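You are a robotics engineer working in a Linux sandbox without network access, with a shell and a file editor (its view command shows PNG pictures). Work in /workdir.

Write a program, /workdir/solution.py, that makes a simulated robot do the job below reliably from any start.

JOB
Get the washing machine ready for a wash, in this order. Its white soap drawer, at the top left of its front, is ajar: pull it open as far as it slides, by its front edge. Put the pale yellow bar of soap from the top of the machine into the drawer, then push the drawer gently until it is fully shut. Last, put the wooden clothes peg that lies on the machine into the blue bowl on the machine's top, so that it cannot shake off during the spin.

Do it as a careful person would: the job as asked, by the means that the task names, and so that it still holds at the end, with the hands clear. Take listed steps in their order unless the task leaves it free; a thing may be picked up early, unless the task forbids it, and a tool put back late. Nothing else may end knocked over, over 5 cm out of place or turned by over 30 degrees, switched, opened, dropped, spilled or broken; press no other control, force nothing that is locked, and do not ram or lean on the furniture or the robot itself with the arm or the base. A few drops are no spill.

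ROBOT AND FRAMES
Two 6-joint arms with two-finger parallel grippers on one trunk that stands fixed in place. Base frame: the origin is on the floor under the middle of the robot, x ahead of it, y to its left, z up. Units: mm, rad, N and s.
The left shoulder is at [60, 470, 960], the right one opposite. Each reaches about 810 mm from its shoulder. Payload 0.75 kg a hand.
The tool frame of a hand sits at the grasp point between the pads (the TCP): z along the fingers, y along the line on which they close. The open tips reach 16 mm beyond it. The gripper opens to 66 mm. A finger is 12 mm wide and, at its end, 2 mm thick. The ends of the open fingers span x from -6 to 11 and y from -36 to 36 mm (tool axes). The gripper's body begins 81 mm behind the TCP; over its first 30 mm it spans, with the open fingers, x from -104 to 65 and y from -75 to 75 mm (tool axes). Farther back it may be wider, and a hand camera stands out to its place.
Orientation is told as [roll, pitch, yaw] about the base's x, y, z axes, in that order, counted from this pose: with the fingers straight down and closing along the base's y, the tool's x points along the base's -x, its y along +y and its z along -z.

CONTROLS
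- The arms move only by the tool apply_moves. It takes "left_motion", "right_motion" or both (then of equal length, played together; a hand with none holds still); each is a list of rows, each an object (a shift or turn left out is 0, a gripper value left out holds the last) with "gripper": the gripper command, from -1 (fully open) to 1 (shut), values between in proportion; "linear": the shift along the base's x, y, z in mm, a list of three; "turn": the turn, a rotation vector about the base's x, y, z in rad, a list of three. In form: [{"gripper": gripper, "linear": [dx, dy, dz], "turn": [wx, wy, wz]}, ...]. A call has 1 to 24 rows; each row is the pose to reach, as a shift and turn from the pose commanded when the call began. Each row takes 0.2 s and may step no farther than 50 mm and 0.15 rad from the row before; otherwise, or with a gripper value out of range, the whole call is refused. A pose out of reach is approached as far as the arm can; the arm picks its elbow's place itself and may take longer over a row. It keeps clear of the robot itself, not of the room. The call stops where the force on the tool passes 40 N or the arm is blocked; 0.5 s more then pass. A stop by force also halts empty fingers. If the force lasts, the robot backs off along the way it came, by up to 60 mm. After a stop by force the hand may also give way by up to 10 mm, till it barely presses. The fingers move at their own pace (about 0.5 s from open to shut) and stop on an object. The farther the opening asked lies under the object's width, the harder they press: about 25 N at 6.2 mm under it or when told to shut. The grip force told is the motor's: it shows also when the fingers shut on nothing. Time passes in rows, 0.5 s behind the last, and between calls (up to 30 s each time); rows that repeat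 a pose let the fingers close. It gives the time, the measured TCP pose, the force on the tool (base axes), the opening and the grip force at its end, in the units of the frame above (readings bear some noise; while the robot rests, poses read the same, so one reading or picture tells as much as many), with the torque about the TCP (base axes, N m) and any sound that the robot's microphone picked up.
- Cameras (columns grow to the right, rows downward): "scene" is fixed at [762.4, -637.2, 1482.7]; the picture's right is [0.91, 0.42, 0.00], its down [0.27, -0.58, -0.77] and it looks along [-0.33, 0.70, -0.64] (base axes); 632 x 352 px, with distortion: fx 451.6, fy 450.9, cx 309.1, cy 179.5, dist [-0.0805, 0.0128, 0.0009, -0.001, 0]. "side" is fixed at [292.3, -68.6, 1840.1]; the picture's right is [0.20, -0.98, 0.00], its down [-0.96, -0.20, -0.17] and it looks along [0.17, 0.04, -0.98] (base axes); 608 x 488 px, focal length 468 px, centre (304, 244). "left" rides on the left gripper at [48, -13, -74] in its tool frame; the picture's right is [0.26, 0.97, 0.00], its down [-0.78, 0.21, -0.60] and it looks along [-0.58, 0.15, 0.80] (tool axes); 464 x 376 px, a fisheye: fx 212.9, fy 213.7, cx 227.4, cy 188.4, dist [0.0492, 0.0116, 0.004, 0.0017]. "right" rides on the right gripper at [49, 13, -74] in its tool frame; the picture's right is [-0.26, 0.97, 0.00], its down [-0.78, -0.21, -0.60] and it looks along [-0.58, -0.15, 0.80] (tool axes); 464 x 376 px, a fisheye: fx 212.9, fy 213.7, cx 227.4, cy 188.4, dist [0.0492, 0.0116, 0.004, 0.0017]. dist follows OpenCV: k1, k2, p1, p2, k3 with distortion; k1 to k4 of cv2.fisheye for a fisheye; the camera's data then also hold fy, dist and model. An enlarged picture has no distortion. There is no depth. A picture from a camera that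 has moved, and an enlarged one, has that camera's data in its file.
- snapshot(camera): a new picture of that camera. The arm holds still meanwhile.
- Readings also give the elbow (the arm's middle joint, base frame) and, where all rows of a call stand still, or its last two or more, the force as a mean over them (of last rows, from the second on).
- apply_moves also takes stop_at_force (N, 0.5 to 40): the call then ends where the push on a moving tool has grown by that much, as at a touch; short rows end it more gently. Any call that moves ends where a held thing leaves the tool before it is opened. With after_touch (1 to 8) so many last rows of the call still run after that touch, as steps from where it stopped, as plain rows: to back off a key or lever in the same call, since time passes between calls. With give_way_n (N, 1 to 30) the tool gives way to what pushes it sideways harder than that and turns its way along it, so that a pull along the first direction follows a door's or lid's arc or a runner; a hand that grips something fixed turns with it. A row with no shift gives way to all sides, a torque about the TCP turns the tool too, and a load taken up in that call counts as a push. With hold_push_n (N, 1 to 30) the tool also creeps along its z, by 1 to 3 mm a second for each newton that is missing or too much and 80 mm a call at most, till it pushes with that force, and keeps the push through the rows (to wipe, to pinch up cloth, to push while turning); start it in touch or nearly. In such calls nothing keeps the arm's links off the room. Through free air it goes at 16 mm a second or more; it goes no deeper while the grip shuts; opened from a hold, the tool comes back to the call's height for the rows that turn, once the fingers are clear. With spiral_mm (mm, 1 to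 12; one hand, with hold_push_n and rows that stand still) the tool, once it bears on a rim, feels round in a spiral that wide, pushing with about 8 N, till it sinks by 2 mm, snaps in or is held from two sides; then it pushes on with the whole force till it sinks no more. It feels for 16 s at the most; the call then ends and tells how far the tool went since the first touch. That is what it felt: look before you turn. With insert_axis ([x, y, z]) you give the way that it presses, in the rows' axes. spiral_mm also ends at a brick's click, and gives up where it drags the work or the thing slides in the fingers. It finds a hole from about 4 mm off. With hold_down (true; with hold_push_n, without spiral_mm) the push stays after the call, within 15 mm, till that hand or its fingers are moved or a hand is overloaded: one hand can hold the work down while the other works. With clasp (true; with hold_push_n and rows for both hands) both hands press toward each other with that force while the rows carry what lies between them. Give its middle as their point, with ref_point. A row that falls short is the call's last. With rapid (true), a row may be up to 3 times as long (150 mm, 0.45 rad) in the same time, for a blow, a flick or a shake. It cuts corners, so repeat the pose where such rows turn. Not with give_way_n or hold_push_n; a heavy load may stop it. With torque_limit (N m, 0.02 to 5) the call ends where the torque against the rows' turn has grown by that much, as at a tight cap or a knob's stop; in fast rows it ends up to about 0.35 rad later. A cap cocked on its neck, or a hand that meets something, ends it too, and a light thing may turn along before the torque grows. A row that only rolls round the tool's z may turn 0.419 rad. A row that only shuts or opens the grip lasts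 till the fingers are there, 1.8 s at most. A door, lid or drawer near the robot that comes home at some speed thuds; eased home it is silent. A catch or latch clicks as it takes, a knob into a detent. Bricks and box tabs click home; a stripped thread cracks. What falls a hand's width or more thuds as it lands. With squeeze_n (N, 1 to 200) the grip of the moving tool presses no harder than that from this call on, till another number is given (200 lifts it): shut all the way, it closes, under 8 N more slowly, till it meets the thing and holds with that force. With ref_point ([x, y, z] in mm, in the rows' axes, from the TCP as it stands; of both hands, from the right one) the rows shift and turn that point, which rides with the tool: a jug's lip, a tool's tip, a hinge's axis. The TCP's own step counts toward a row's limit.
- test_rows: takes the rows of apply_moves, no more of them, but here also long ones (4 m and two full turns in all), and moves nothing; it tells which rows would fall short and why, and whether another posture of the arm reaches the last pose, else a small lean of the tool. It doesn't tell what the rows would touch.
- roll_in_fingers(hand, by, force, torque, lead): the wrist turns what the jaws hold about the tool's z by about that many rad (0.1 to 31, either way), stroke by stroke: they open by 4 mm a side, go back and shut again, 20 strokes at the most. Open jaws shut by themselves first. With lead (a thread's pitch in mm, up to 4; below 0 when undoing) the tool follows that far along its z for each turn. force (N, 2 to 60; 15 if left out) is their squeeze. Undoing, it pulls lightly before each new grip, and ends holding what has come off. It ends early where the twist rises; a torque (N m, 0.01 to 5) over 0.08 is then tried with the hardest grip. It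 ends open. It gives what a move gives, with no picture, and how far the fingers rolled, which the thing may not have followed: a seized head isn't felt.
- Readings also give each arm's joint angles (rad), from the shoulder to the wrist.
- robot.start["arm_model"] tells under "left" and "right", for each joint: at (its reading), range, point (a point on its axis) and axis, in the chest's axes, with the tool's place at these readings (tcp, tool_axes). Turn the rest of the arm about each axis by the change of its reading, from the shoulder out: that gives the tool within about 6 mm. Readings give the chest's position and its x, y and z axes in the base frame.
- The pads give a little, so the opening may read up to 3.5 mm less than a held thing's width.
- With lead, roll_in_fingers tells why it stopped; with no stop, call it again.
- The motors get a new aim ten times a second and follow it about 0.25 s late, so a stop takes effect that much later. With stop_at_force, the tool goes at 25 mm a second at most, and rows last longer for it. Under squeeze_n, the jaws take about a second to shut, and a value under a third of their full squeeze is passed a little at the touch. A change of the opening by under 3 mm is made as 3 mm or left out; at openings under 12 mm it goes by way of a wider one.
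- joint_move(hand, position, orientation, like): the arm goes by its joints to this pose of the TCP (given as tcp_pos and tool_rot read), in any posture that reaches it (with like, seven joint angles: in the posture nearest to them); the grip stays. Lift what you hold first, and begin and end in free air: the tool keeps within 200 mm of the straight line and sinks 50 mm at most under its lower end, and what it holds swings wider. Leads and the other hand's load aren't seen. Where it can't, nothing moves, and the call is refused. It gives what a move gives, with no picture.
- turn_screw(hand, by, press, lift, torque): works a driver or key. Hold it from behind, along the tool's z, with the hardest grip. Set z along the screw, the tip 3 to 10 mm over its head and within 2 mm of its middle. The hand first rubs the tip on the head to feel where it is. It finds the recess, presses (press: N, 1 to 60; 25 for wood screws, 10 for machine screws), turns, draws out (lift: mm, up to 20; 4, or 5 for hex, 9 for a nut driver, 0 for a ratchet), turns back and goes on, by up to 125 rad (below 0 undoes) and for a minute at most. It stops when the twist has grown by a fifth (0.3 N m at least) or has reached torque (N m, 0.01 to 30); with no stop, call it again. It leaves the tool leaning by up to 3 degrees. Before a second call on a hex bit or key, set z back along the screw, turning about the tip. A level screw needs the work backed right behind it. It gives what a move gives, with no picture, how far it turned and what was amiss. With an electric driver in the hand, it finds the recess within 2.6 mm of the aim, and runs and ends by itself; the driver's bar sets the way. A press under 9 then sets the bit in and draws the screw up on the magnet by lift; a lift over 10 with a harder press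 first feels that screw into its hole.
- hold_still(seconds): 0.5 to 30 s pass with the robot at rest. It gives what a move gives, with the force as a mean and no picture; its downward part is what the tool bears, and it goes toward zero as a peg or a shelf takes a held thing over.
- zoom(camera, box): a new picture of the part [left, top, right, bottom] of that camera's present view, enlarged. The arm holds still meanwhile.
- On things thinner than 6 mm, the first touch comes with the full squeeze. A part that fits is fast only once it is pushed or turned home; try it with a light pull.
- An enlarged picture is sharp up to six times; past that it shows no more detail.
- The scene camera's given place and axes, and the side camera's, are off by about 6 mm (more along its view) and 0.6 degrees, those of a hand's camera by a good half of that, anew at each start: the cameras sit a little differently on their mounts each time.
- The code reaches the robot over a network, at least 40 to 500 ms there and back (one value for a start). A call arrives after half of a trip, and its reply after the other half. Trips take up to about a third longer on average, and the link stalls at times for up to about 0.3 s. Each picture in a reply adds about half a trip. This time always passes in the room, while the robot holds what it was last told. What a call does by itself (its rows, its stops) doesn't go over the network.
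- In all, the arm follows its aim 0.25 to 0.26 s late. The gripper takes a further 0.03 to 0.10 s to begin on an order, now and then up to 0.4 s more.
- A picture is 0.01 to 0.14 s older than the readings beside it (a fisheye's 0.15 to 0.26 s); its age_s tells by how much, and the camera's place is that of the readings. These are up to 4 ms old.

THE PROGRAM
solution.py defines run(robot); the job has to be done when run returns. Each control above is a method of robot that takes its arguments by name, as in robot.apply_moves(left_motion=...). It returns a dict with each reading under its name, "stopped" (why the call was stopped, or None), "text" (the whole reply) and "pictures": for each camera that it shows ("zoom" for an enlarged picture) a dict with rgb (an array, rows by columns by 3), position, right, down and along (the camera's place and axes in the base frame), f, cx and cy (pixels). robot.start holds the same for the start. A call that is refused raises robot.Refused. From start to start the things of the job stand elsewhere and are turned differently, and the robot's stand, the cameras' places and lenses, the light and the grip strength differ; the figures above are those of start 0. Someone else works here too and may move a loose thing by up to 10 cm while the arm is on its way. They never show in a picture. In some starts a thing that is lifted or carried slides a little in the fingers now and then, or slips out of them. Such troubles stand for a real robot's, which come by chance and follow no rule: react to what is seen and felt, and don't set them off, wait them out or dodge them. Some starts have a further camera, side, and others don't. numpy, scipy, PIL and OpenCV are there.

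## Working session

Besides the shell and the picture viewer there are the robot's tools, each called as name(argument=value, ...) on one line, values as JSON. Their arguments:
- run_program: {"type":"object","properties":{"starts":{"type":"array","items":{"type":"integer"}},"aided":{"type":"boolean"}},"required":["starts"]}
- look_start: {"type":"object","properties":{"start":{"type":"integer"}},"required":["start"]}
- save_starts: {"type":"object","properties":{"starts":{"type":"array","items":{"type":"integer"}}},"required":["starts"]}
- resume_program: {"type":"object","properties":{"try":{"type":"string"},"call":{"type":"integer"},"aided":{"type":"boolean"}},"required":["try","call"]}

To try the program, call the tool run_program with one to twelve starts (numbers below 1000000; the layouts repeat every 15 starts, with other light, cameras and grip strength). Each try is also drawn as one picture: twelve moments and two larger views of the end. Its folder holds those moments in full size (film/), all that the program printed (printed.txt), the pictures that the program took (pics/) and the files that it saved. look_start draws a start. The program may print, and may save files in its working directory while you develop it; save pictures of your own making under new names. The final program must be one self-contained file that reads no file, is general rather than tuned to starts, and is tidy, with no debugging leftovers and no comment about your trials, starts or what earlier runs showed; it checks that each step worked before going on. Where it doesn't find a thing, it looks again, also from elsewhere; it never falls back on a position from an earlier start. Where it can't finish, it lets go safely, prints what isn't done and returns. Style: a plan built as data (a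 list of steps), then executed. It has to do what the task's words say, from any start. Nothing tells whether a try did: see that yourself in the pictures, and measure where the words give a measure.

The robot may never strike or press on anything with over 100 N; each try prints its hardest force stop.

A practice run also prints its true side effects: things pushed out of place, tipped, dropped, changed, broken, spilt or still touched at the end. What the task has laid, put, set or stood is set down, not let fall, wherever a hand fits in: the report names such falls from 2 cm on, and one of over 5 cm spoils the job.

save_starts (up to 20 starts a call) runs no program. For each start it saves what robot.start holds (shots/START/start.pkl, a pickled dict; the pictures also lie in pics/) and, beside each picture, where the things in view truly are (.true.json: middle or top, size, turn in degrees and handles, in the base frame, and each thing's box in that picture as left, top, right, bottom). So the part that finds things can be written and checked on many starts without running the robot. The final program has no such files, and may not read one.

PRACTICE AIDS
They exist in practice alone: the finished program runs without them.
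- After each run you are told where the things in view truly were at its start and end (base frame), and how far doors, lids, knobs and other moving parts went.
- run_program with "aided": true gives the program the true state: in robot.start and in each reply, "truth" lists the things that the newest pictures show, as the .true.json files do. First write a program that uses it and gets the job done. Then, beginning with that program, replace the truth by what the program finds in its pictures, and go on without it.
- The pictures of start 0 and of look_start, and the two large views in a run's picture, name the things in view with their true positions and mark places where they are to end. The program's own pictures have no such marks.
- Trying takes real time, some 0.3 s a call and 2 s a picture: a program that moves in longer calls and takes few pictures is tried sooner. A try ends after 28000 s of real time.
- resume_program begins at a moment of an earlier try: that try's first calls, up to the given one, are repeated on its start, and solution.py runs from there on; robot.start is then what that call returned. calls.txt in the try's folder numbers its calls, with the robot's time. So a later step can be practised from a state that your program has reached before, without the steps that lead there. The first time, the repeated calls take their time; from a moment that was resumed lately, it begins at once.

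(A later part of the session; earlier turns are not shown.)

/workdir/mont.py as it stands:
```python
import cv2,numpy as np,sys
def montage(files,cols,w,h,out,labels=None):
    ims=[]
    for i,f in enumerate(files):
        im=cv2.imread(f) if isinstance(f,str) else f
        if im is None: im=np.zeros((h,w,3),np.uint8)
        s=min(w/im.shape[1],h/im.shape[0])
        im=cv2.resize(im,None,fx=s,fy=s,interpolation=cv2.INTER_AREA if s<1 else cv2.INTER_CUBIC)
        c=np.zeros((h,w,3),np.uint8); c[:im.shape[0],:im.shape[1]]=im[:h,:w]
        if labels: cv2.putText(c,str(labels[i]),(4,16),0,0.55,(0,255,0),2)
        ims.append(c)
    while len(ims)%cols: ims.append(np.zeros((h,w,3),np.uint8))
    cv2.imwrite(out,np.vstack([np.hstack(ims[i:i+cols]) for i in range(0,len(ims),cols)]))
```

```bash
cd /workdir && ls && wc -l src/* && cat src/a_head.py src/b_arm.py
```

```text
ba1.py
body.py
corr.pkl
geo.py
kin.py
mont.py
o1.txt
o2.txt
pics
runs
shots
solution.py
src
start0
summ.py
t1.py
t2.py
tp.py
trk.py
view
xlib.py
  106 src/a_head.py
   97 src/b_arm.py
  232 src/c_view.py
  134 src/d_find.py
  150 src/e_world.py
  719 total
"""Get a washing machine ready: open the soap drawer, put the soap in, shut it, put the peg in the bowl.

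Work is planned in the machine's frame: its origin lies on the floor under the front left corner of
the top, x points into the machine, y to the left and z up. Poses are 4 x 4 matrices, lengths are mm.
"""
from collections import namedtuple
from itertools import product

import cv2
import numpy as np
from scipy.ndimage import map_coordinates
from scipy.spatial.transform import Rotation

# ---------------------------------------------------------------- shapes

Box = namedtuple("Box", "low high rounding slides")
TOP, WIDTH, DEPTH = 850.0, 595.0, 580.0
TRAVEL = 200.0
SLAB = Box((0, -WIDTH, 825), (DEPTH, 0, TOP), 4, False)
PANEL = Box((-2, -213, 727), (16.5, -2.5, 821), 4, True)
LIP = Box((-27.5, -167.5, 740), (-1, -47.5, 762), 1, True)
TRAY = Box((16.5, -197.5, 735), (230, -24, 812), 0, True)
BODY = Box((16, 1 - WIDTH, 10), (DEPTH, -1, 825), 3, False)
FASCIA = Box((0, 1 - WIDTH, 727), (20, -215, 822), 0, False)
DIAL = Box((-15, -320, 750), (5, -265, 802), 0, False)
PORTHOLE = Box((-40, -520, 200), (16, -75, 660), 0, False)
TRAY_FLOOR = 739.0
SOAP_BAY = (-110.3, -26.3)
SOAP = (70.0, 50.0, 35.0)
PEG = (72.0, 12.0, 10.0)
BOWL_RADIUS, BOWL_HEIGHT = 70.0, 53.0
IRON_HEIGHT = 155.0

# Straight edges of a finger in the tool frame, y counted from its tip: start, end, outward direction.
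FINGER_EDGES = (((-2.8, 0.4, 11.5), (-22.6, 5.8, -45), (-1, 0, 0)),
                ((1.5, 0, 16), (5.7, 0, 16), (0, 0, 1)),
                ((9.5, 4.4, 11), (17, 18.9, -25), (1, 0.3, 0)))
TIP = np.array([3.6, 0, 16])
WIDEST = 66.0


class Trouble(Exception):
    """A step cannot go on as planned."""


# ---------------------------------------------------------------- poses

def pose(rotation=np.eye(3), position=(0, 0, 0)):
    rotation, position = np.asarray(rotation, float), np.asarray(position, float)
    out = np.zeros(np.broadcast_shapes(rotation.shape[:-2], position.shape[:-1]) + (4, 4))
    out[..., :3, :3], out[..., :3, 3], out[..., 3, 3] = rotation, position, 1
    return out


def shift(x=0, y=0, z=0):
    return pose(position=np.stack(np.broadcast_arrays(x, y, z), -1))


def spin(axis, angle):
    """Turn(s) about the axis "x", "y" or "z"."""
    i, j = {"x": (1, 2), "y": (2, 0), "z": (0, 1)}[axis]
    out = np.tile(np.eye(4), np.shape(angle) + (1, 1))
    out[..., i, i] = out[..., j, j] = np.cos(angle)
    out[..., j, i], out[..., i, j] = np.sin(angle), -np.sin(angle)
    return out


def twist(vector):
    """The pose made of a shift and a rotation vector."""
    return pose(Rotation.from_rotvec(vector[3:6]).as_matrix(), vector[:3])


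def inverse(frame):
    back = frame[..., :3, :3].swapaxes(-1, -2)
    return pose(back, -(back @ frame[..., :3, 3:])[..., 0])


def carry(frame, points):
    """Points given in a frame, as seen from outside it."""
    return np.atleast_2d(points) @ frame[..., :3, :3].swapaxes(-1, -2) + frame[..., None, :3, 3]


def turn_between(start, end):
    return Rotation.from_matrix(end[:3, :3] @ start[:3, :3].T).as_rotvec()


def length(vectors):
    return np.linalg.norm(vectors, axis=-1)


def unit(vectors):
    return vectors / (length(vectors)[..., None] + 1e-9)


def combinations(*values):
    """One flat array for each argument, together covering all their combinations."""
    return [grid.ravel() for grid in np.meshgrid(*values, indexing="ij")]


def corners(low, high):
    return np.array(list(product(*zip(low, high))), float)


DOWN = pose(np.diag([-1.0, 1.0, -1.0]))


# ---------------------------------------------------------------- arms

HANDS = ("left", "right")
SHOULDERS = {"left": np.array([60, 470, 960.0]), "right": np.array([60, -470, 960.0])}
UPPER_ARM, FOREARM, HAND = (60, 0, 300), 300, 200
LONGEST = 597.0
TABLE = ((-230, -600, 770), (172, 600, 835))


def links(hand, joints):
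    """Base-frame poses of the elbow, the wrist and the tool."""
    q = np.moveaxis(joints, -1, 0)
    elbow = shift(*SHOULDERS[hand]) @ spin("z", q[0]) @ spin("y", q[1]) @ shift(*UPPER_ARM)
    wrist = elbow @ spin("y", q[2]) @ shift(z=FOREARM)
    return elbow, wrist, wrist @ spin("z", q[3]) @ spin("y", q[4]) @ spin("z", q[5]) @ shift(z=HAND)


def forward(hand, joints):
    return links(hand, joints)[2]


def solve(hand, tool, longest=LONGEST):
    """Joint angles for tool poses (the nearest, where out of reach) and the wrist's distance from the shoulder."""
    wrist = tool[..., :3, 3] - HAND * tool[..., :3, 2] - SHOULDERS[hand]
    upper, offset = length(UPPER_ARM), np.arctan2(UPPER_ARM[0], UPPER_ARM[2])
    span = np.clip(length(wrist), 50, longest)
    bend = np.arccos((span ** 2 - upper ** 2 - FOREARM ** 2) / (2 * upper * FOREARM))
    heading = np.arctan2(wrist[..., 1], wrist[..., 0])
    pitch = (np.arctan2(length(wrist[..., :2]), wrist[..., 2])
             - np.arctan2(FOREARM * np.sin(bend), upper + FOREARM * np.cos(bend)))
    rest = spin("y", -pitch - bend) @ spin("z", -heading) @ tool
    joints = [heading, pitch - offset, bend + offset, np.arctan2(rest[..., 1, 2], rest[..., 0, 2]),
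              np.arccos(np.clip(rest[..., 2, 2], -1, 1)), np.arctan2(rest[..., 2, 1], -rest[..., 2, 0])]
    return np.stack(joints, -1), length(wrist)


def play(hand, joints):
    """How far the joints rest from their command after turning forth and after turning back."""
    out = (length((links(hand, joints)[1][:3, 3] - SHOULDERS[hand])[:2]) - 450) / 100
    return (np.array([-2.7, 7 + 1.9 * out, -4.5, -2, -0.5, -3]) / 1000,
            np.array([2.7, 46.5 + 8 * out, 12, 2, 8, 3]) / 1000)


class Arm:
    """Drives one arm along joint paths, taking up the play of its joints."""

    def __init__(self, robot, hand):
        self.robot, self.hand = robot, hand
        self.read(robot.start)
        self.aim = self.joints
        self.command = self.joints - np.mean(play(hand, self.joints), 0)

    def read(self, reply):
        turn = Rotation.from_euler("xyz", reply[self.hand + "_tool_rot"]).as_matrix()
        self.joints = solve(self.hand, pose(turn, reply[self.hand + "_tcp_pos"]) @ DOWN, 605)[0]
        self.opening = reply[self.hand + "_opening"]

    def send(self, rows):
        reply = self.robot.apply_moves(**{self.hand + "_motion": rows})
        self.read(reply)
        return reply["stopped"]

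    def grip(self, opening):
        self.send([{"gripper": float(np.clip(1 - 2 * opening / WIDEST, -1, 1))}] * 2)

    def commands_for(self, path):
        """Joint commands, one a row, under which the joints follow the path."""
        commands = [self.command]
        for joints in path:
            forth, back = play(self.hand, joints)
            wanted = joints - np.where(joints > self.aim, forth, back)
            needless = (abs(joints - self.aim) < 0.002) & (abs(wanted - commands[-1]) > 0.004)
            wanted, self.aim = np.where(needless, commands[-1], wanted), np.where(needless, self.aim, joints)
            before, after = forward(self.hand, np.array([commands[-1], wanted]))
            rows = int(max(length(after[:3, 3] - before[:3, 3]) / 42, length(turn_between(before, after)) / 0.13)) + 1
            commands += list(np.linspace(commands[-1], wanted, rows + 1)[1:])
        return commands[1:] + commands[-1:]

    def follow(self, path, touching=False):
        """Run along a path; returns why the robot stopped, or None."""
        commands = self.commands_for(path)
        for first in range(0, len(commands), 24):
            part = np.array(commands[first:first + 24])
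            start = forward(self.hand, self.command)
            stopped = self.send([{"linear": (row[:3, 3] - start[:3, 3]).tolist(), "turn": turn_between(start, row).tolist()}
                                 for row in forward(self.hand, part)])
            self.command = part[-1]
            if stopped:
                self.aim = self.joints
                self.command = self.joints - ("measured" not in stopped) * np.mean(play(self.hand, self.joints), 0)
                return stopped
        if not touching:
            self.command = self.command + 0.8 * (self.joints - self.aim)
            self.aim = self.joints
        return None
```

```bash
cd /workdir && cat src/c_view.py src/d_find.py
```

```text
# ---------------------------------------------------------------- pictures

def sample(image, pixels):
    return map_coordinates(image, [pixels[..., 1], pixels[..., 0]], order=1, mode="nearest")


def picture_pose(picture):
    left, _, right = np.linalg.svd(np.array([picture[axis] for axis in ("right", "down", "along")], float).T)
    return pose(left @ right, picture["position"])


class View:
    """A picture, the pose of its camera and a mask of the pixels that show the robot or nothing."""

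    def __init__(self, picture, frame):
        self.frame = frame
        self.rgb = picture["rgb"].astype(np.float32)
        self.model, self.dist = picture.get("model"), picture.get("dist")
        self.focal = np.array([picture["f"], picture.get("fy", picture["f"])], float)
        self.centre = np.array([picture["cx"], picture["cy"]], float)
        self.blind = np.ones(self.rgb.shape[:2], np.uint8)
        self.blind[2:-2, 2:-2] = 0
        if self.model == "fisheye":
            rows, columns = np.indices(self.blind.shape)
            self.blind[np.hypot(columns - self.centre[0], rows - self.centre[1]) > 1.16 * self.focal[0]] = 1

    @property
    def eye(self):
        return self.frame[:3, 3]

    def project(self, points):
        """Pixels of points; those out of the lens's range land far outside the picture."""
        x, y, z = np.moveaxis((points - self.eye) @ self.frame[:3, :3], -1, 0)
        radius = np.hypot(x, y) + 1e-9
        angle = np.arctan2(radius, z)
        if self.model == "fisheye":
            capped = np.minimum(angle, 1.4)
            gain = angle * np.polyval([*self.dist[::-1], 1], capped ** 2)
        else:
            gain = np.tan(np.minimum(angle, 1.4))
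            if self.model:
                gain *= np.polyval([self.dist[4], self.dist[1], self.dist[0], 1], np.minimum(gain, 1) ** 2)
        return np.stack([x, y], -1) * (gain / radius)[..., None] * self.focal + self.centre

    def on_plane(self, pixels, height):
        """Where the rays through these pixels meet a level plane."""
        flat = (np.atleast_2d(pixels) - self.centre) / self.focal
        angles = np.linspace(0, 1.35, 200)
        rays = np.stack([np.sin(angles), 0 * angles, np.cos(angles)], 1)
        radii = (self.project(carry(self.frame, rays))[:, 0] - self.centre[0]) / self.focal[0]
        angle = np.interp(length(flat), radii, angles)
        rays = np.c_[unit(flat) * np.sin(angle)[:, None], np.cos(angle)] @ self.frame[:3, :3].T
        return self.eye + rays * ((height - self.eye[2]) / np.minimum(rays[:, 2], -1e-3))[:, None]

    def cover(self, points, margin=0):
        """Mask of the pixels that a convex body with these corners covers."""
        mask = np.zeros_like(self.blind)
        hull = cv2.convexHull(np.round(self.project(points) * 8).astype(np.int32))
        cv2.fillConvexPoly(mask, hull, 1, shift=3)
        if margin:
            cv2.polylines(mask, [hull], True, 1, 2 * margin, shift=3)
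        return mask

    def hide_balls(self, centres, radii):
        for pixel, distance, radius in zip(self.project(centres), length(centres - self.eye), radii):
            if abs(pixel).max() < 2000:
                cv2.circle(self.blind, tuple(map(int, pixel)), int(1.15 * self.focal[0] * radius / distance), 1, -1)

    def sees(self, points):
        return sample(self.blind, self.project(points)) == 0

    def normals(self, points, tangents, outward):
        """Pixels of edge points, the edge's outward normals there, and pixels per mm along them."""
        pixels = self.project(points)
        along = unit(self.project(points + 0.2 * tangents) - pixels)
        normals = along[..., ::-1] * (1, -1)
        scale = ((self.project(points + 0.2 * outward) - pixels) * normals).sum(-1) / 0.2
        return pixels, normals * np.sign(scale)[..., None], abs(scale)

    def colours(self):
        """Red, green and blue as shares of the colour of the machine's white top."""
        x, y = combinations(np.arange(10, 400, 12), -np.arange(10, WIDTH, 12))
        points = np.stack([x, y, np.full(x.shape, TOP)], 1)
        pixels = np.round(self.project(points[self.sees(points)])).astype(int)
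        seen = self.rgb[pixels[:, 1], pixels[:, 0]] if len(pixels) > 30 else self.rgb[self.blind == 0]
        white = np.median(seen[seen.min(1) >= np.percentile(seen.min(1), 50)], 0)
        return np.moveaxis(cv2.GaussianBlur(self.rgb / np.maximum(white, 20), (0, 0), 0.7), -1, 0)


# found and slides have one entry for each visible point of the outline; seen is their share of all its points.
Fit = namedtuple("Fit", "frame change covariance found slides seen")


def find_edges(view, image, pixels, normals, reach, contrast):
    """Offsets along the normals to where the image falls most steeply, and a weight for each."""
    window = 2 * int(np.clip(reach // 4, 1, 6))
    steps = np.arange(-reach - window / 2, reach + window / 2 + 0.1, 0.5)
    lines = pixels[:, None] + steps[:, None] * normals[:, None]
    sums = np.pad(np.cumsum(sample(image, lines), 1), ((0, 0), (1, 0)))
    blind = np.pad(np.cumsum(sample(view.blind, lines), 1), ((0, 0), (1, 0)))
    at = np.arange(window, len(steps) - window)
    fall = (sums[:, at] - sums[:, at - window] - sums[:, at + window + 1] + sums[:, at + 1]) / window
    fall[blind[:, at + window + 1] > blind[:, at - window]] = 0
    best = (fall * np.exp(-0.5 * (steps[at] / reach) ** 2)).argmax(1)
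    inner = np.clip(best, 1, len(at) - 2)
    before, peak, after = (fall[np.arange(len(best)), inner + i] for i in (-1, 0, 1))
    offsets = steps[at][inner] + np.clip(0.25 * (before - after) / np.minimum(before - 2 * peak + after, -1e-6), -0.5, 0.5)
    good = (best == inner) & (peak > contrast) & (before > 0) & (after > 0)
    return offsets, good * np.minimum(peak / (3 * contrast), 1)


def align(view, image, outline, frame, pivot, covariance, reaches, contrast):
    """Move a body from its expected pose until its outline lies on the edges of a bright area in the image.

    outline(eye, slide) gives edge points, tangents, outward normals and which points slide, in the body's frame.
    The covariance is that of the expected pose: shift and turn in the pivot's axes, then the slide.
    """
    change, prior = np.zeros(7), np.linalg.inv(covariance)
    for reach in reaches:
        placed = pivot @ twist(change) @ inverse(pivot) @ frame
        points, tangents, outward, slides = outline(carry(inverse(placed), view.eye)[0], change[6])
        points, turn = carry(placed, points), placed[:3, :3].T
        pixels, normals, scale = view.normals(points, tangents @ turn, outward @ turn)
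        offsets, weights = find_edges(view, image, pixels, normals, reach, contrast)
        push = outward @ turn @ pivot[:3, :3]
        lever = carry(inverse(pivot), points) - change[:3]
        slopes = np.c_[push, np.cross(lever, push), -outward[:, 0] * slides] * scale[:, None]
        step, tolerance = np.zeros(7), max(0.6, reach / 5)
        for _ in range(5):
            trust = weights / (1 + ((offsets - slopes @ step) / tolerance) ** 2) / (3 * tolerance) ** 2
            information = slopes.T @ (slopes * trust[:, None]) + prior
            step = np.linalg.solve(information, slopes.T @ (trust * offsets) - prior @ change)
        change += step
    found = (weights > 0) & (abs(offsets - slopes @ step) < np.maximum(1.3, scale))
    visible = np.all([sample(view.blind, pixels + side * normals) == 0 for side in (-2, 2)], 0)
    return Fit(pivot @ twist(change) @ inverse(pivot) @ frame, change, np.linalg.inv(information),
               found[visible], slides[visible] > 0, visible.mean() if len(visible) else 0)


def box_outline(low, high, rounding, eye, density=0.025):
    """Points, tangents and outward normals of a rounded box's silhouette."""
    low, high = np.add(low, rounding), np.subtract(high, rounding)
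    parts = [np.zeros((0, 9))]
    for a, side_b, side_c in product(range(3), (-1, 1), (-1, 1)):
        b, c = (a + 1) % 3, (a + 2) % 3
        point, sides = np.zeros(3), np.zeros(3)
        sides[[b, c]] = side_b, side_c
        point[[b, c]] = np.where(sides > 0, high, low)[[b, c]]
        facing = sides * (eye - point) > 0
        if facing[b] == facing[c]:
            continue
        tangent = np.eye(3)[a]
        normal = unit(np.cross(tangent, point - eye))
        normal *= np.sign(normal @ sides)
        point[a] = low[a] + 2
        while point[a] < high[a] - 1:
            parts.append(np.r_[point + rounding * normal, tangent, normal][None])
            point[a] += max(2, density * length(point - eye))
    return np.split(np.vstack(parts), 3, axis=1)


def slid(box, drawer):
    """Low and high corner of a part of the machine with the drawer so far open."""
    offset = (drawer * box.slides, 0, 0)
    return np.subtract(box.low, offset), np.subtract(box.high, offset)


def ray_hits(eye, targets, low, high):
    """How far along each ray from the eye a box begins; the target lies at 1."""
    rays = targets - eye
    rays[abs(rays) < 1e-9] = 1e-9
    a, b = (low - eye) / rays, (high - eye) / rays
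    enter, leave = np.minimum(a, b).max(1), np.maximum(a, b).min(1)
    return np.where((leave > enter) & (leave > 0), enter, np.inf)


def machine_outline(eye, drawer):
    """The machine's edges that stand out against the room or against the drawer's shaded inside."""
    boxes = (SLAB, PANEL, LIP, TRAY, BODY, FASCIA, DIAL, PORTHOLE)
    parts = []
    for own, box in enumerate(boxes[:5]):
        points, tangents, outward = box_outline(*slid(box, drawer), box.rounding, eye, 0.1 if box is BODY else 0.025)
        beyond = points + outward * 0.012 * length(points - eye)[:, None]
        behind, before = (np.array([ray_hits(eye, targets, *slid(other, drawer)) for other in boxes])
                          for targets in (beyond, points - 0.3 * outward))
        behind[own] = before[own] = np.inf
        distance = behind.min(0)
        height = eye[2] + (beyond[:, 2] - eye[2]) * np.minimum(distance, 100)
        shaded = (behind.argmin(0) == boxes.index(TRAY)) & (height > TRAY.high[2] - 0.1) & (distance > 1)
        keep = (before.min(0) > 1) & (np.isinf(distance) | shaded) & (points[:, 0] < DEPTH - 20)
        if box is BODY:
            keep &= abs(tangents[:, 2]) > 0.5
        moves = box.slides & (box is not TRAY)
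        parts.append(np.c_[points, tangents, outward, np.full(len(points), moves)][keep])
    parts = np.vstack(parts)
    return parts[:, :3], parts[:, 3:6], parts[:, 6:9], parts[:, 9]


def finger_slices(opening):
    """Convex pieces that make up the two fingers, as corner points in the tool frame."""
    # Back from the tip: z, far and near x, inner and outer y.
    sections = ((16, -1.2, 8.5, 0, 2.3), (-10, -10.5, 14, 2.4, 13), (-35, -19, 19, 4.8, 23),
                (-46, -23, 32, 5.8, 25), (-60, -28, 32, 7.2, 25), (-85, -28, 20, 7.2, 42))
    rings = [corners((far, inner, z), (near, outer, z))[::2] + (0, opening / 2, 0)
             for z, far, near, inner, outer in sections]
    return [np.vstack([a + (b - a) * share for share in (0, 0.5, 1)]) * (1, side, 1)
            for side in (-1, 1) for a, b in zip(rings, rings[1:])]


def mount_error(view, red):
    """How far a hand's camera sits from its given place, from the outline of the open fingers.

    The view's frame is the camera's given pose in the tool frame.
    """
    edges = []
    for side, (start, end, outward) in product((-1, 1), FINGER_EDGES):
        start, end = (np.add(point, (0, WIDEST / 2, 0)) * (1, side, 1) for point in (start, end))
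        for point in np.linspace(start, end, 3 + int(length(end - start) / 5)):
            edges.append([point, unit(end - start), np.multiply(outward, (1, side, 1))])
    points, tangents, outward = np.moveaxis(np.array(edges), 1, 0)
    normals = view.normals(points, tangents, outward)[1]
    best = np.zeros(3)
    for step, span, gap in ((1.0, 10, 2.5), (0.25, 6, 1.0)):
        steps = step * np.arange(-span, span + 1)
        errors = best + np.stack(combinations(steps, steps, steps), 1)
        pixels = view.project(points - errors[:, None])
        outside, inside = sample(red, pixels + gap * normals), sample(red, pixels - gap * normals)
        scale = sample(red, pixels + 3 * normals) + sample(red, pixels - 3 * normals) + 10
        best = errors[np.clip((outside - inside) / scale, -0.2, 0.3 if gap > 1 else 1).sum(1).argmax()]
    return best


# ---------------------------------------------------------------- finding things

def guess_machine(views, count=4):
    """Likely x, y and yaw of the machine, best first: where a white box fits the views (in the base frame)."""
    x, y, yaw = combinations(np.arange(240, 700, 20), np.arange(-260, 500, 20), np.radians(np.arange(-60, 61, 5)))
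    frames = shift(x, y) @ spin("z", yaw)
    up, front, left, right = np.array([(0, 0, 1), (-1, 0, 0), (0, 1, 0), (0, -1, 0)], float)
    edges = (((0, 0, TOP), (0, -WIDTH, TOP), up, front), ((0, 0, TOP), (450, 0, TOP), up, left),
             ((0, -WIDTH, TOP), (450, -WIDTH, TOP), up, right), ((0, 0, TOP), (16, 0, 300), front, left))
    top = np.stack(combinations((40, 200, 400), -np.linspace(40, WIDTH - 40, 5), (TOP,)), 1)
    score = np.zeros(len(frames))
    for view in views:
        grey = view.rgb.min(2)
        white = np.clip((grey / np.percentile(grey[view.blind == 0], 97) - 0.35) / 0.3, 0, 1)
        eyes = carry(inverse(frames), view.eye)

        def whiteness(points):
            pixels = view.project(carry(frames, points))
            return np.where(sample(view.blind, pixels) > 0, np.nan, sample(white, pixels))

        score += 0.5 * np.nansum(whiteness(top) - 0.7, 1)
        for start, end, face, other in edges:
            points = np.linspace(start, end, 11)[1:-1]
            outward = unit(np.cross(np.subtract(end, start), points - eyes))
            outward *= np.sign(outward @ (face + other))[..., None]
            stands_out = ((eyes - points) @ face > 0) != ((eyes - points) @ other > 0)
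            for gap in (10, 30):
                score += np.nansum(stands_out * (whiteness(points - gap * outward) - whiteness(points + gap * outward)), 1) / 2
    guesses = []
    for _ in range(count):
        best = score.argmax()
        guesses.append((x[best], y[best], yaw[best]))
        score[(np.hypot(x - x[best], y - y[best]) < 70) & (abs(yaw - yaw[best]) < 0.25)] = -np.inf
    return guesses


def tints(view):
    """For each thing, an image that is near 1 on its colour and near 0 on white."""
    red, green, blue = view.colours()
    yellow = (2 * green - red - blue) / (green + 0.1)
    warm = (red - blue) / (red + 0.1)
    images = {"soap": np.minimum(yellow / 0.19, warm / 0.3),
              "peg": np.min([warm / 0.4, (red - green) / (red + 0.1) / 0.18, 2.2 - yellow / 0.07], 0),
              "bowl": (blue - np.maximum(red, green)) / (blue + 0.1) / 0.25,
              "iron": (np.minimum(green, blue) - red) / (green + 0.1) / 0.25}
    return {name: np.clip(image, 0, 1.5) for name, image in images.items()}


# A thing's frame lies at its middle, with x along its length and z up.
Thing = namedtuple("Thing", "name frame size")
# A level place where the middle of a thing may be: its height and its ranges of x and y.
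Support = namedtuple("Support", "height x y")
ON_TOP = Support(TOP, (-4, 460), (-WIDTH, 4))
SIZES = {"soap": (SOAP, (SOAP[0], SOAP[2], SOAP[1]), (SOAP[1], SOAP[2], SOAP[0])),
         "peg": (PEG,), "bowl": ((2 * BOWL_RADIUS, 2 * BOWL_RADIUS, BOWL_HEIGHT),)}
ROUNDING = {"soap": 6, "peg": 0.5}


def ring(radius, height, count):
    angles = np.linspace(0, 2 * np.pi, count, endpoint=False)
    return np.stack([radius * np.cos(angles), radius * np.sin(angles), np.full(count, height)], 1)


def thing_outline(name, size):
    """The outline function of a thing; for the bowl, the line where its white inside meets the blue rim."""
    def outline(eye, _):
        if name == "bowl":
            points = ring(BOWL_RADIUS - 4.5, BOWL_HEIGHT / 2 - 2.5, 60)
            tangents = unit(np.cross((0, 0, 1), points))
            outward = unit(np.cross(tangents, points - eye))
            outward *= -np.sign((outward * points * (1, 1, 0)).sum(1))[:, None]
        else:
            half = np.divide(size, 2)
            points, tangents, outward = box_outline(-half, half, ROUNDING[name], eye, 0.003)
        return points, tangents, outward, np.zeros(len(points))
    return outline


def probes(name, size):
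    """Points that show the thing's colour from any side, and points around it that do not."""
    if name == "bowl":
        return ring(BOWL_RADIUS - 2, BOWL_HEIGHT / 2 - 2, 20), ring(BOWL_RADIUS - 22, BOWL_HEIGHT / 2 - 2, 8)
    if name == "peg":
        return (np.stack(combinations(np.linspace(-32, 32, 7), (-3.5, 3.5), (1,)), 1),
                np.stack(combinations(np.linspace(-28, 28, 4), (-19, 19), (0,)), 1))
    half = np.divide(size, 2)
    return (np.stack(combinations(*(np.array([-1, 0, 1]) * (reach - 5) for reach in half)), 1),
            np.stack(combinations((-half[0] - 30, half[0] + 30), (-half[1] - 30, half[1] + 30), (0,)), 1))


def fit_thing(view, tint, thing, pivot, spread, reach):
    """Refine a thing's pose on its edges; returns it and the share of its visible outline that was found."""
    pixels = np.clip(reach * view.focal[0] / length(thing.frame[:3, 3] - view.eye), 3, 30)
    reaches = [max(3, int(pixels * share)) for share in (1, 0.7, 0.5, 0.3, 0, 0)]
    fit = align(view, tint, thing_outline(thing.name, thing.size), thing.frame, pivot,
                np.diag(np.square([*spread, 1])), reaches, 0.1)
    return thing._replace(frame=fit.frame), fit.found.mean() if fit.seen > 0.4 else 0


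def find_thing(view, tint, name, supports, tilt=0.015):
    """The thing as it lies on one of the supports, or None."""
    guesses = []
    image = np.where(view.blind > 0, 0.3, np.minimum(cv2.dilate(tint, np.ones((2, 2))), 1))
    seeds = cv2.dilate(tint * (view.blind == 0), np.ones((7, 7)))
    yaws = np.zeros(1) if name == "bowl" else np.radians(np.arange(0, 180, 9))
    for support, size in product(supports, SIZES[name]):
        x, y = combinations(np.arange(*support.x, 4), np.arange(*support.y, 4))
        centres = np.stack([x, y, np.full(x.shape, support.height + size[2] / 2)], 1)
        if name != "bowl":
            strength = sample(seeds, view.project(centres))
            centres = centres[np.argsort(-strength)[:min(1500, (strength > 0.35).sum())]]
        if len(centres):
            inside, around = (sample(image, view.project(centres[:, None, None] + carry(spin("z", yaws), points))).mean(-1)
                              for points in probes(name, size))
            score = inside - 0.8 * around
            place, turn = np.unravel_index(score.argmax(), score.shape)
            if score[place, turn] > 0.25:
                guesses.append(Thing(name, shift(*centres[place]) @ spin("z", yaws[turn]), size))
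    fits = [fit_thing(view, tint, guess, shift(*guess.frame[:3, 3]), (8, 8, 4, tilt, tilt, 0.25), 9) for guess in guesses]
    thing, quality = max(fits, key=lambda fit: fit[1] + 0.1 * (fit[0].size == SOAP), default=(None, 0))
    return thing if quality > 0.6 else None


def find_iron(view, tint):
    """Low and high x, y of what a camera in front of the iron sees of it, or None."""
    mask = cv2.morphologyEx(((tint > 0.5) & (view.blind == 0)).astype(np.uint8), cv2.MORPH_OPEN, np.ones((3, 3)))
    points = view.on_plane(np.argwhere(mask)[:, ::-1], TOP + 12)[:, :2] if mask.any() else np.zeros((0, 2))
    points = points[(points > (0, -WIDTH)).all(1) & (points < (DEPTH + 300, 0)).all(1)]
    if len(points) < 100 or view.eye[0] > points[:, 0].min():
        return None
    low, high = np.percentile(points, (0.5, 99.5), axis=0)
    return np.array([low, (low[0] + 120, high[1])])
```

```bash
cd /workdir && cat src/e_world.py tp.py t1.py
```

```text
# ---------------------------------------------------------------- what is known

class World:
    """Where the machine, the drawer, the things and the hands are, kept up to date from pictures.

    One Kalman filter holds the machine's x, y, z and yaw and, for each arm, the offsets of its six
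    joint readings and a shift of its tool.
    """

    PART = {"left": slice(4, 13), "right": slice(13, 22)}
    ARM_SPREAD = (0.012, 0.01, 0.01, 0.04, 0.03, 0.03, 3, 3, 3)
    ARM_DRIFT = np.array([0.002, 0.002, 0.002, 0.012, 0.008, 0.012, 1.5, 1.5, 1.5])

    def __init__(self, arms, pictures):
        self.arms = arms
        self.given_mount = {hand: inverse(forward(hand, arms[hand].joints)) @ picture_pose(pictures[hand]) for hand in HANDS}
        self.mount = dict(self.given_mount)
        self.finger_pictures = {hand: [] for hand in HANDS}
        self.things, self.iron = {}, None
        self.assume(0, 0, 0)

    def assume(self, x, y, yaw):
        """Start afresh from a guess of the machine's place."""
        self.state = np.r_[x, y, 0, yaw, np.zeros(18)]
        self.covariance = np.diag(np.square([25, 25, 1.5, 0.06, *self.ARM_SPREAD * 2]))
        self.last_joints = {hand: self.arms[hand].joints for hand in HANDS}
        self.used_cameras = set()
        self.drawer = TRAVEL / 5

    @property
    def machine(self):
        return shift(*self.state[:3]) @ spin("z", self.state[3])

    def tool(self, hand, joints=None):
        """True pose of the tool at these joint readings, by default the present ones."""
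        errors = self.state[self.PART[hand]]
        joints = self.arms[hand].joints if joints is None else joints
        return inverse(self.machine) @ shift(*errors[6:]) @ forward(hand, joints + errors[:6])

    def joints_for(self, hand, tool):
        """Joint readings at which the tool truly has this pose, and the wrist's distance from the shoulder."""
        errors = self.state[self.PART[hand]]
        joints, span = solve(hand, shift(*-errors[6:]) @ self.machine @ tool)
        return joints - errors[:6], span

    def view(self, camera, picture):
        """A view with its camera where it is expected and the arms masked out."""
        view = View(picture, inverse(self.machine) @ picture_pose(picture))
        if camera in HANDS:
            view.frame = self.tool(camera) @ self.mount[camera]
            for piece in finger_slices(self.arms[camera].opening):
                view.blind |= view.cover(carry(self.tool(camera), piece), 4)
        for hand in set(HANDS) - {camera}:
            chain = [SHOULDERS[hand]] + [frame[:3, 3] for frame in links(hand, self.arms[hand].joints)]
            balls = np.vstack([np.linspace(a, b, 8) for a, b in zip(chain, chain[1:])])
            view.hide_balls(carry(inverse(self.machine), balls), [50] * 16 + [50, 60, 100, 100, 90, 60, 45, 40])
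        return view

    def calibrate_mount(self, hand, picture):
        """Refine the place of a hand's camera from all its pictures of the open fingers."""
        pictures = self.finger_pictures[hand]
        if self.arms[hand].opening > WIDEST - 0.6 and len(pictures) < 8:
            pictures.append(picture["rgb"][..., 0].astype(np.float32))
            red = cv2.GaussianBlur(np.mean(pictures, 0), (0, 0), 0.8)
            mount = shift(*mount_error(View(picture, self.given_mount[hand]), red)) @ self.given_mount[hand]
            shifts = np.arange(len(self.state))[self.PART[hand]][6:]
            self.covariance[shifts, shifts] += length(mount[:3, 3] - self.mount[hand][:3, 3]) ** 2
            self.mount[hand] = mount

    def sensitivity(self, camera, point):
        """How a point riding with the camera shifts and turns in the machine's frame as the state changes."""
        slopes = np.zeros((6, len(self.state)))
        back = self.machine[:3, :3].T
        slopes[:3, :3], slopes[:, 3] = -back, (point[1], -point[0], 0, 0, 0, -1)
        if camera in HANDS:
            tool = self.tool(camera)
            nudged = self.tool(camera, self.arms[camera].joints + 1e-4 * np.eye(6))
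            columns = [np.r_[carry(other @ inverse(tool), point)[0] - point, turn_between(tool, other)] for other in nudged]
            slopes[:, self.PART[camera]] = np.c_[np.transpose(columns) / 1e-4, np.r_[back, np.zeros((3, 3))]]
        return slopes

    def register(self, camera, view, drawer_spread=1.0, drawers=()):
        """Fit the view to the machine's edges and learn from it; returns the fit, or None if it is poor."""
        in_hand = camera in HANDS
        if in_hand:
            joints, part = self.arms[camera].joints, self.PART[camera]
            moved = min(length(joints - self.last_joints[camera]), 1.5)
            self.covariance[part, part] += np.diag(self.ARM_DRIFT ** 2) * (0.05 + moved)
            self.last_joints[camera] = joints
        point = self.tool(camera)[:3, 3] if in_hand else view.eye
        slopes = self.sensitivity(camera, point)
        noise = np.square([0.5] * 3 + [0.004] * 3 if in_hand else [6] * 3 + [0.011] * 3)
        expected = slopes @ self.covariance @ slopes.T + np.diag(noise)
        covariance = np.diag([0] * 6 + [drawer_spread ** 2]) + np.pad(expected, (0, 1))
        image = view.colours().min(0)
        reaches = (36, 26, 18, 12, 8, 5, 3, 3) if in_hand else (16, 12, 8, 5, 3, 3)
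        fits = [(align(view, image, lambda eye, slide, start=start: machine_outline(eye, start + slide), np.eye(4),
                       shift(*point), covariance, reaches, 0.06), start) for start in (self.drawer, *drawers)]
        fit, start = max(fits, key=lambda pair: (2 * pair[0].found - 1).sum())
        error = -fit.change[:6]
        if fit.found.sum() < 15 or fit.found.mean() < 0.55 or error @ np.linalg.solve(expected, error) > 40:
            return None
        if camera not in self.used_cameras:
            gain = self.covariance @ slopes.T @ np.linalg.inv(expected)
            self.state += gain @ error
            self.covariance -= gain @ (expected - fit.covariance[:6, :6]) @ gain.T
        if in_hand:
            view.frame = self.tool(camera) @ self.mount[camera]
        else:
            view.frame = inverse(fit.frame) @ view.frame
            self.used_cameras.add(camera)
        if shows_drawer(fit):
            self.drawer = float(np.clip(start + fit.change[6], 0, TRAVEL))
        return fit

    def locate_machine(self, pictures):
        """Settle on the guess of the machine's place whose edges, the drawer's above all, fit the pictures best."""
        def trial(guess):
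            self.assume(*guess)
            fits = [self.register(camera, self.view(camera, pictures[camera]), 8) for camera in cameras]
            return sum((2 * fit.found - 1) @ (1 + 2 * fit.slides) for fit in fits if fit)

        cameras = sorted(pictures, key=lambda camera: (camera in HANDS, camera != "side"))
        self.assume(0, 0, 0)
        guesses = guess_machine([self.view(camera, pictures[camera]) for camera in cameras])
        return trial(max(guesses, key=trial)) > 0

    def spot(self, view, names):
        """Look for these things on the machine's top; returns the names of those found."""
        images, found = tints(view), set()
        for name in names:
            thing = find_thing(view, images[name], name, [ON_TOP])
            if thing:
                self.things[name] = thing._replace(frame=level(thing.frame, TOP + thing.size[2] / 2))
                found.add(name)
        iron = find_iron(view, images["iron"])
        if iron is not None:
            self.iron = iron if self.iron is None else np.array([np.minimum(iron, self.iron)[0], np.maximum(iron, self.iron)[1]])
        return found


def shows_drawer(fit):
    return fit is not None and fit.slides.sum() >= 12 and fit.found[fit.slides].mean() > 0.6


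def level(frame, height):
    """The pose laid level at this height."""
    return shift(*frame[:2, 3], height) @ spin("z", np.arctan2(frame[1, 0], frame[0, 0]))


# offline helpers
import pickle,json,glob,time,sys
exec(''.join(open(f).read() for f in sorted(glob.glob('/workdir/src/[a-y]_*.py'))))
from mont import montage
import geo,trk
np.set_printoptions(suppress=True,precision=1,linewidth=220)
def MF(s): return pose(*trk.MF(s))
def reading(st,h): return pose(Rotation.from_euler('xyz',st[h+'_tool_rot']).as_matrix(),st[h+'_tcp_pos'])@DOWN
def draw(view,P,col,im=None,z=2):
    if im is None:
        im=cv2.resize(np.ascontiguousarray(view.rgb.astype(np.uint8)[:,:,::-1]),None,fx=z,fy=z,interpolation=cv2.INTER_CUBIC); im[cv2.resize(view.blind,None,fx=z,fy=z)>0]//=2
    for p in view.project(P): cv2.circle(im,(int(np.clip((p[0]+.5)*z,-99,9999)),int(np.clip((p[1]+.5)*z,-99,9999))),2,col,-1)
    return im
NAMES={'soap':'home-made soap bar','peg':'clothes peg','bowl':'bowl'}
def true_pose(th,n,M):
    t=th[NAMES[n]]; return inverse(M)@shift(*t['centre'])@spin('z',np.radians(t['yaw']))
class Fake:
    def __init__(s,st): s.start=st
def world_from(st):
    r=Fake(st); arms={h:Arm(r,h) for h in HANDS}; return World(arms,st['pictures'])
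def yaw_of(T): return np.degrees(np.arctan2(T[1,0],T[0,0]))
def terr(thing,T):
    return np.r_[thing.frame[:2,3]-T[:2,3],(yaw_of(thing.frame)-yaw_of(T)+90)%180-90 if thing.name!='bowl' else 0]
exec(open('tp.py').read())
drop=sys.argv[1].split(',')
for s in range(int(sys.argv[2]),int(sys.argv[3])):
    st=geo.start(s); M=MF(s); th=geo.truth(s); w=world_from(st); P={k:v for k,v in st['pictures'].items() if k not in drop}
    t0=time.time()
    for h in HANDS: w.calibrate_mount(h,P[h])
    ok=w.locate_machine(P); t1=time.time()
    E=inverse(M)@w.machine; o=f'{s:2d} {int(ok)} err {E[:3,3]} {yaw_of(E):.1f} d {w.drawer:.0f} {t1-t0:.0f}s'
    for c in P:
        v=w.view(c,P[c]); f=w.register(c,v); o+=f' |{c[:2]} '+(f'{f.found.sum()}/{len(f.found)}' if f else '-')
        if f:
            for n in sorted(w.spot(v,NAMES)):
                e=terr(w.things[n],true_pose(th,n,M)); o+=f' {n[0]}{length(e[:2]):.0f}'+(f'/{abs(e[2]):.0f}' if n!='bowl' else '')+('!' if n=='soap' and w.things[n].size!=SOAP else '')
    print(o,w.iron.round().ravel() if w.iron is not None else None,f'{time.time()-t1:.0f}s',flush=True)
```

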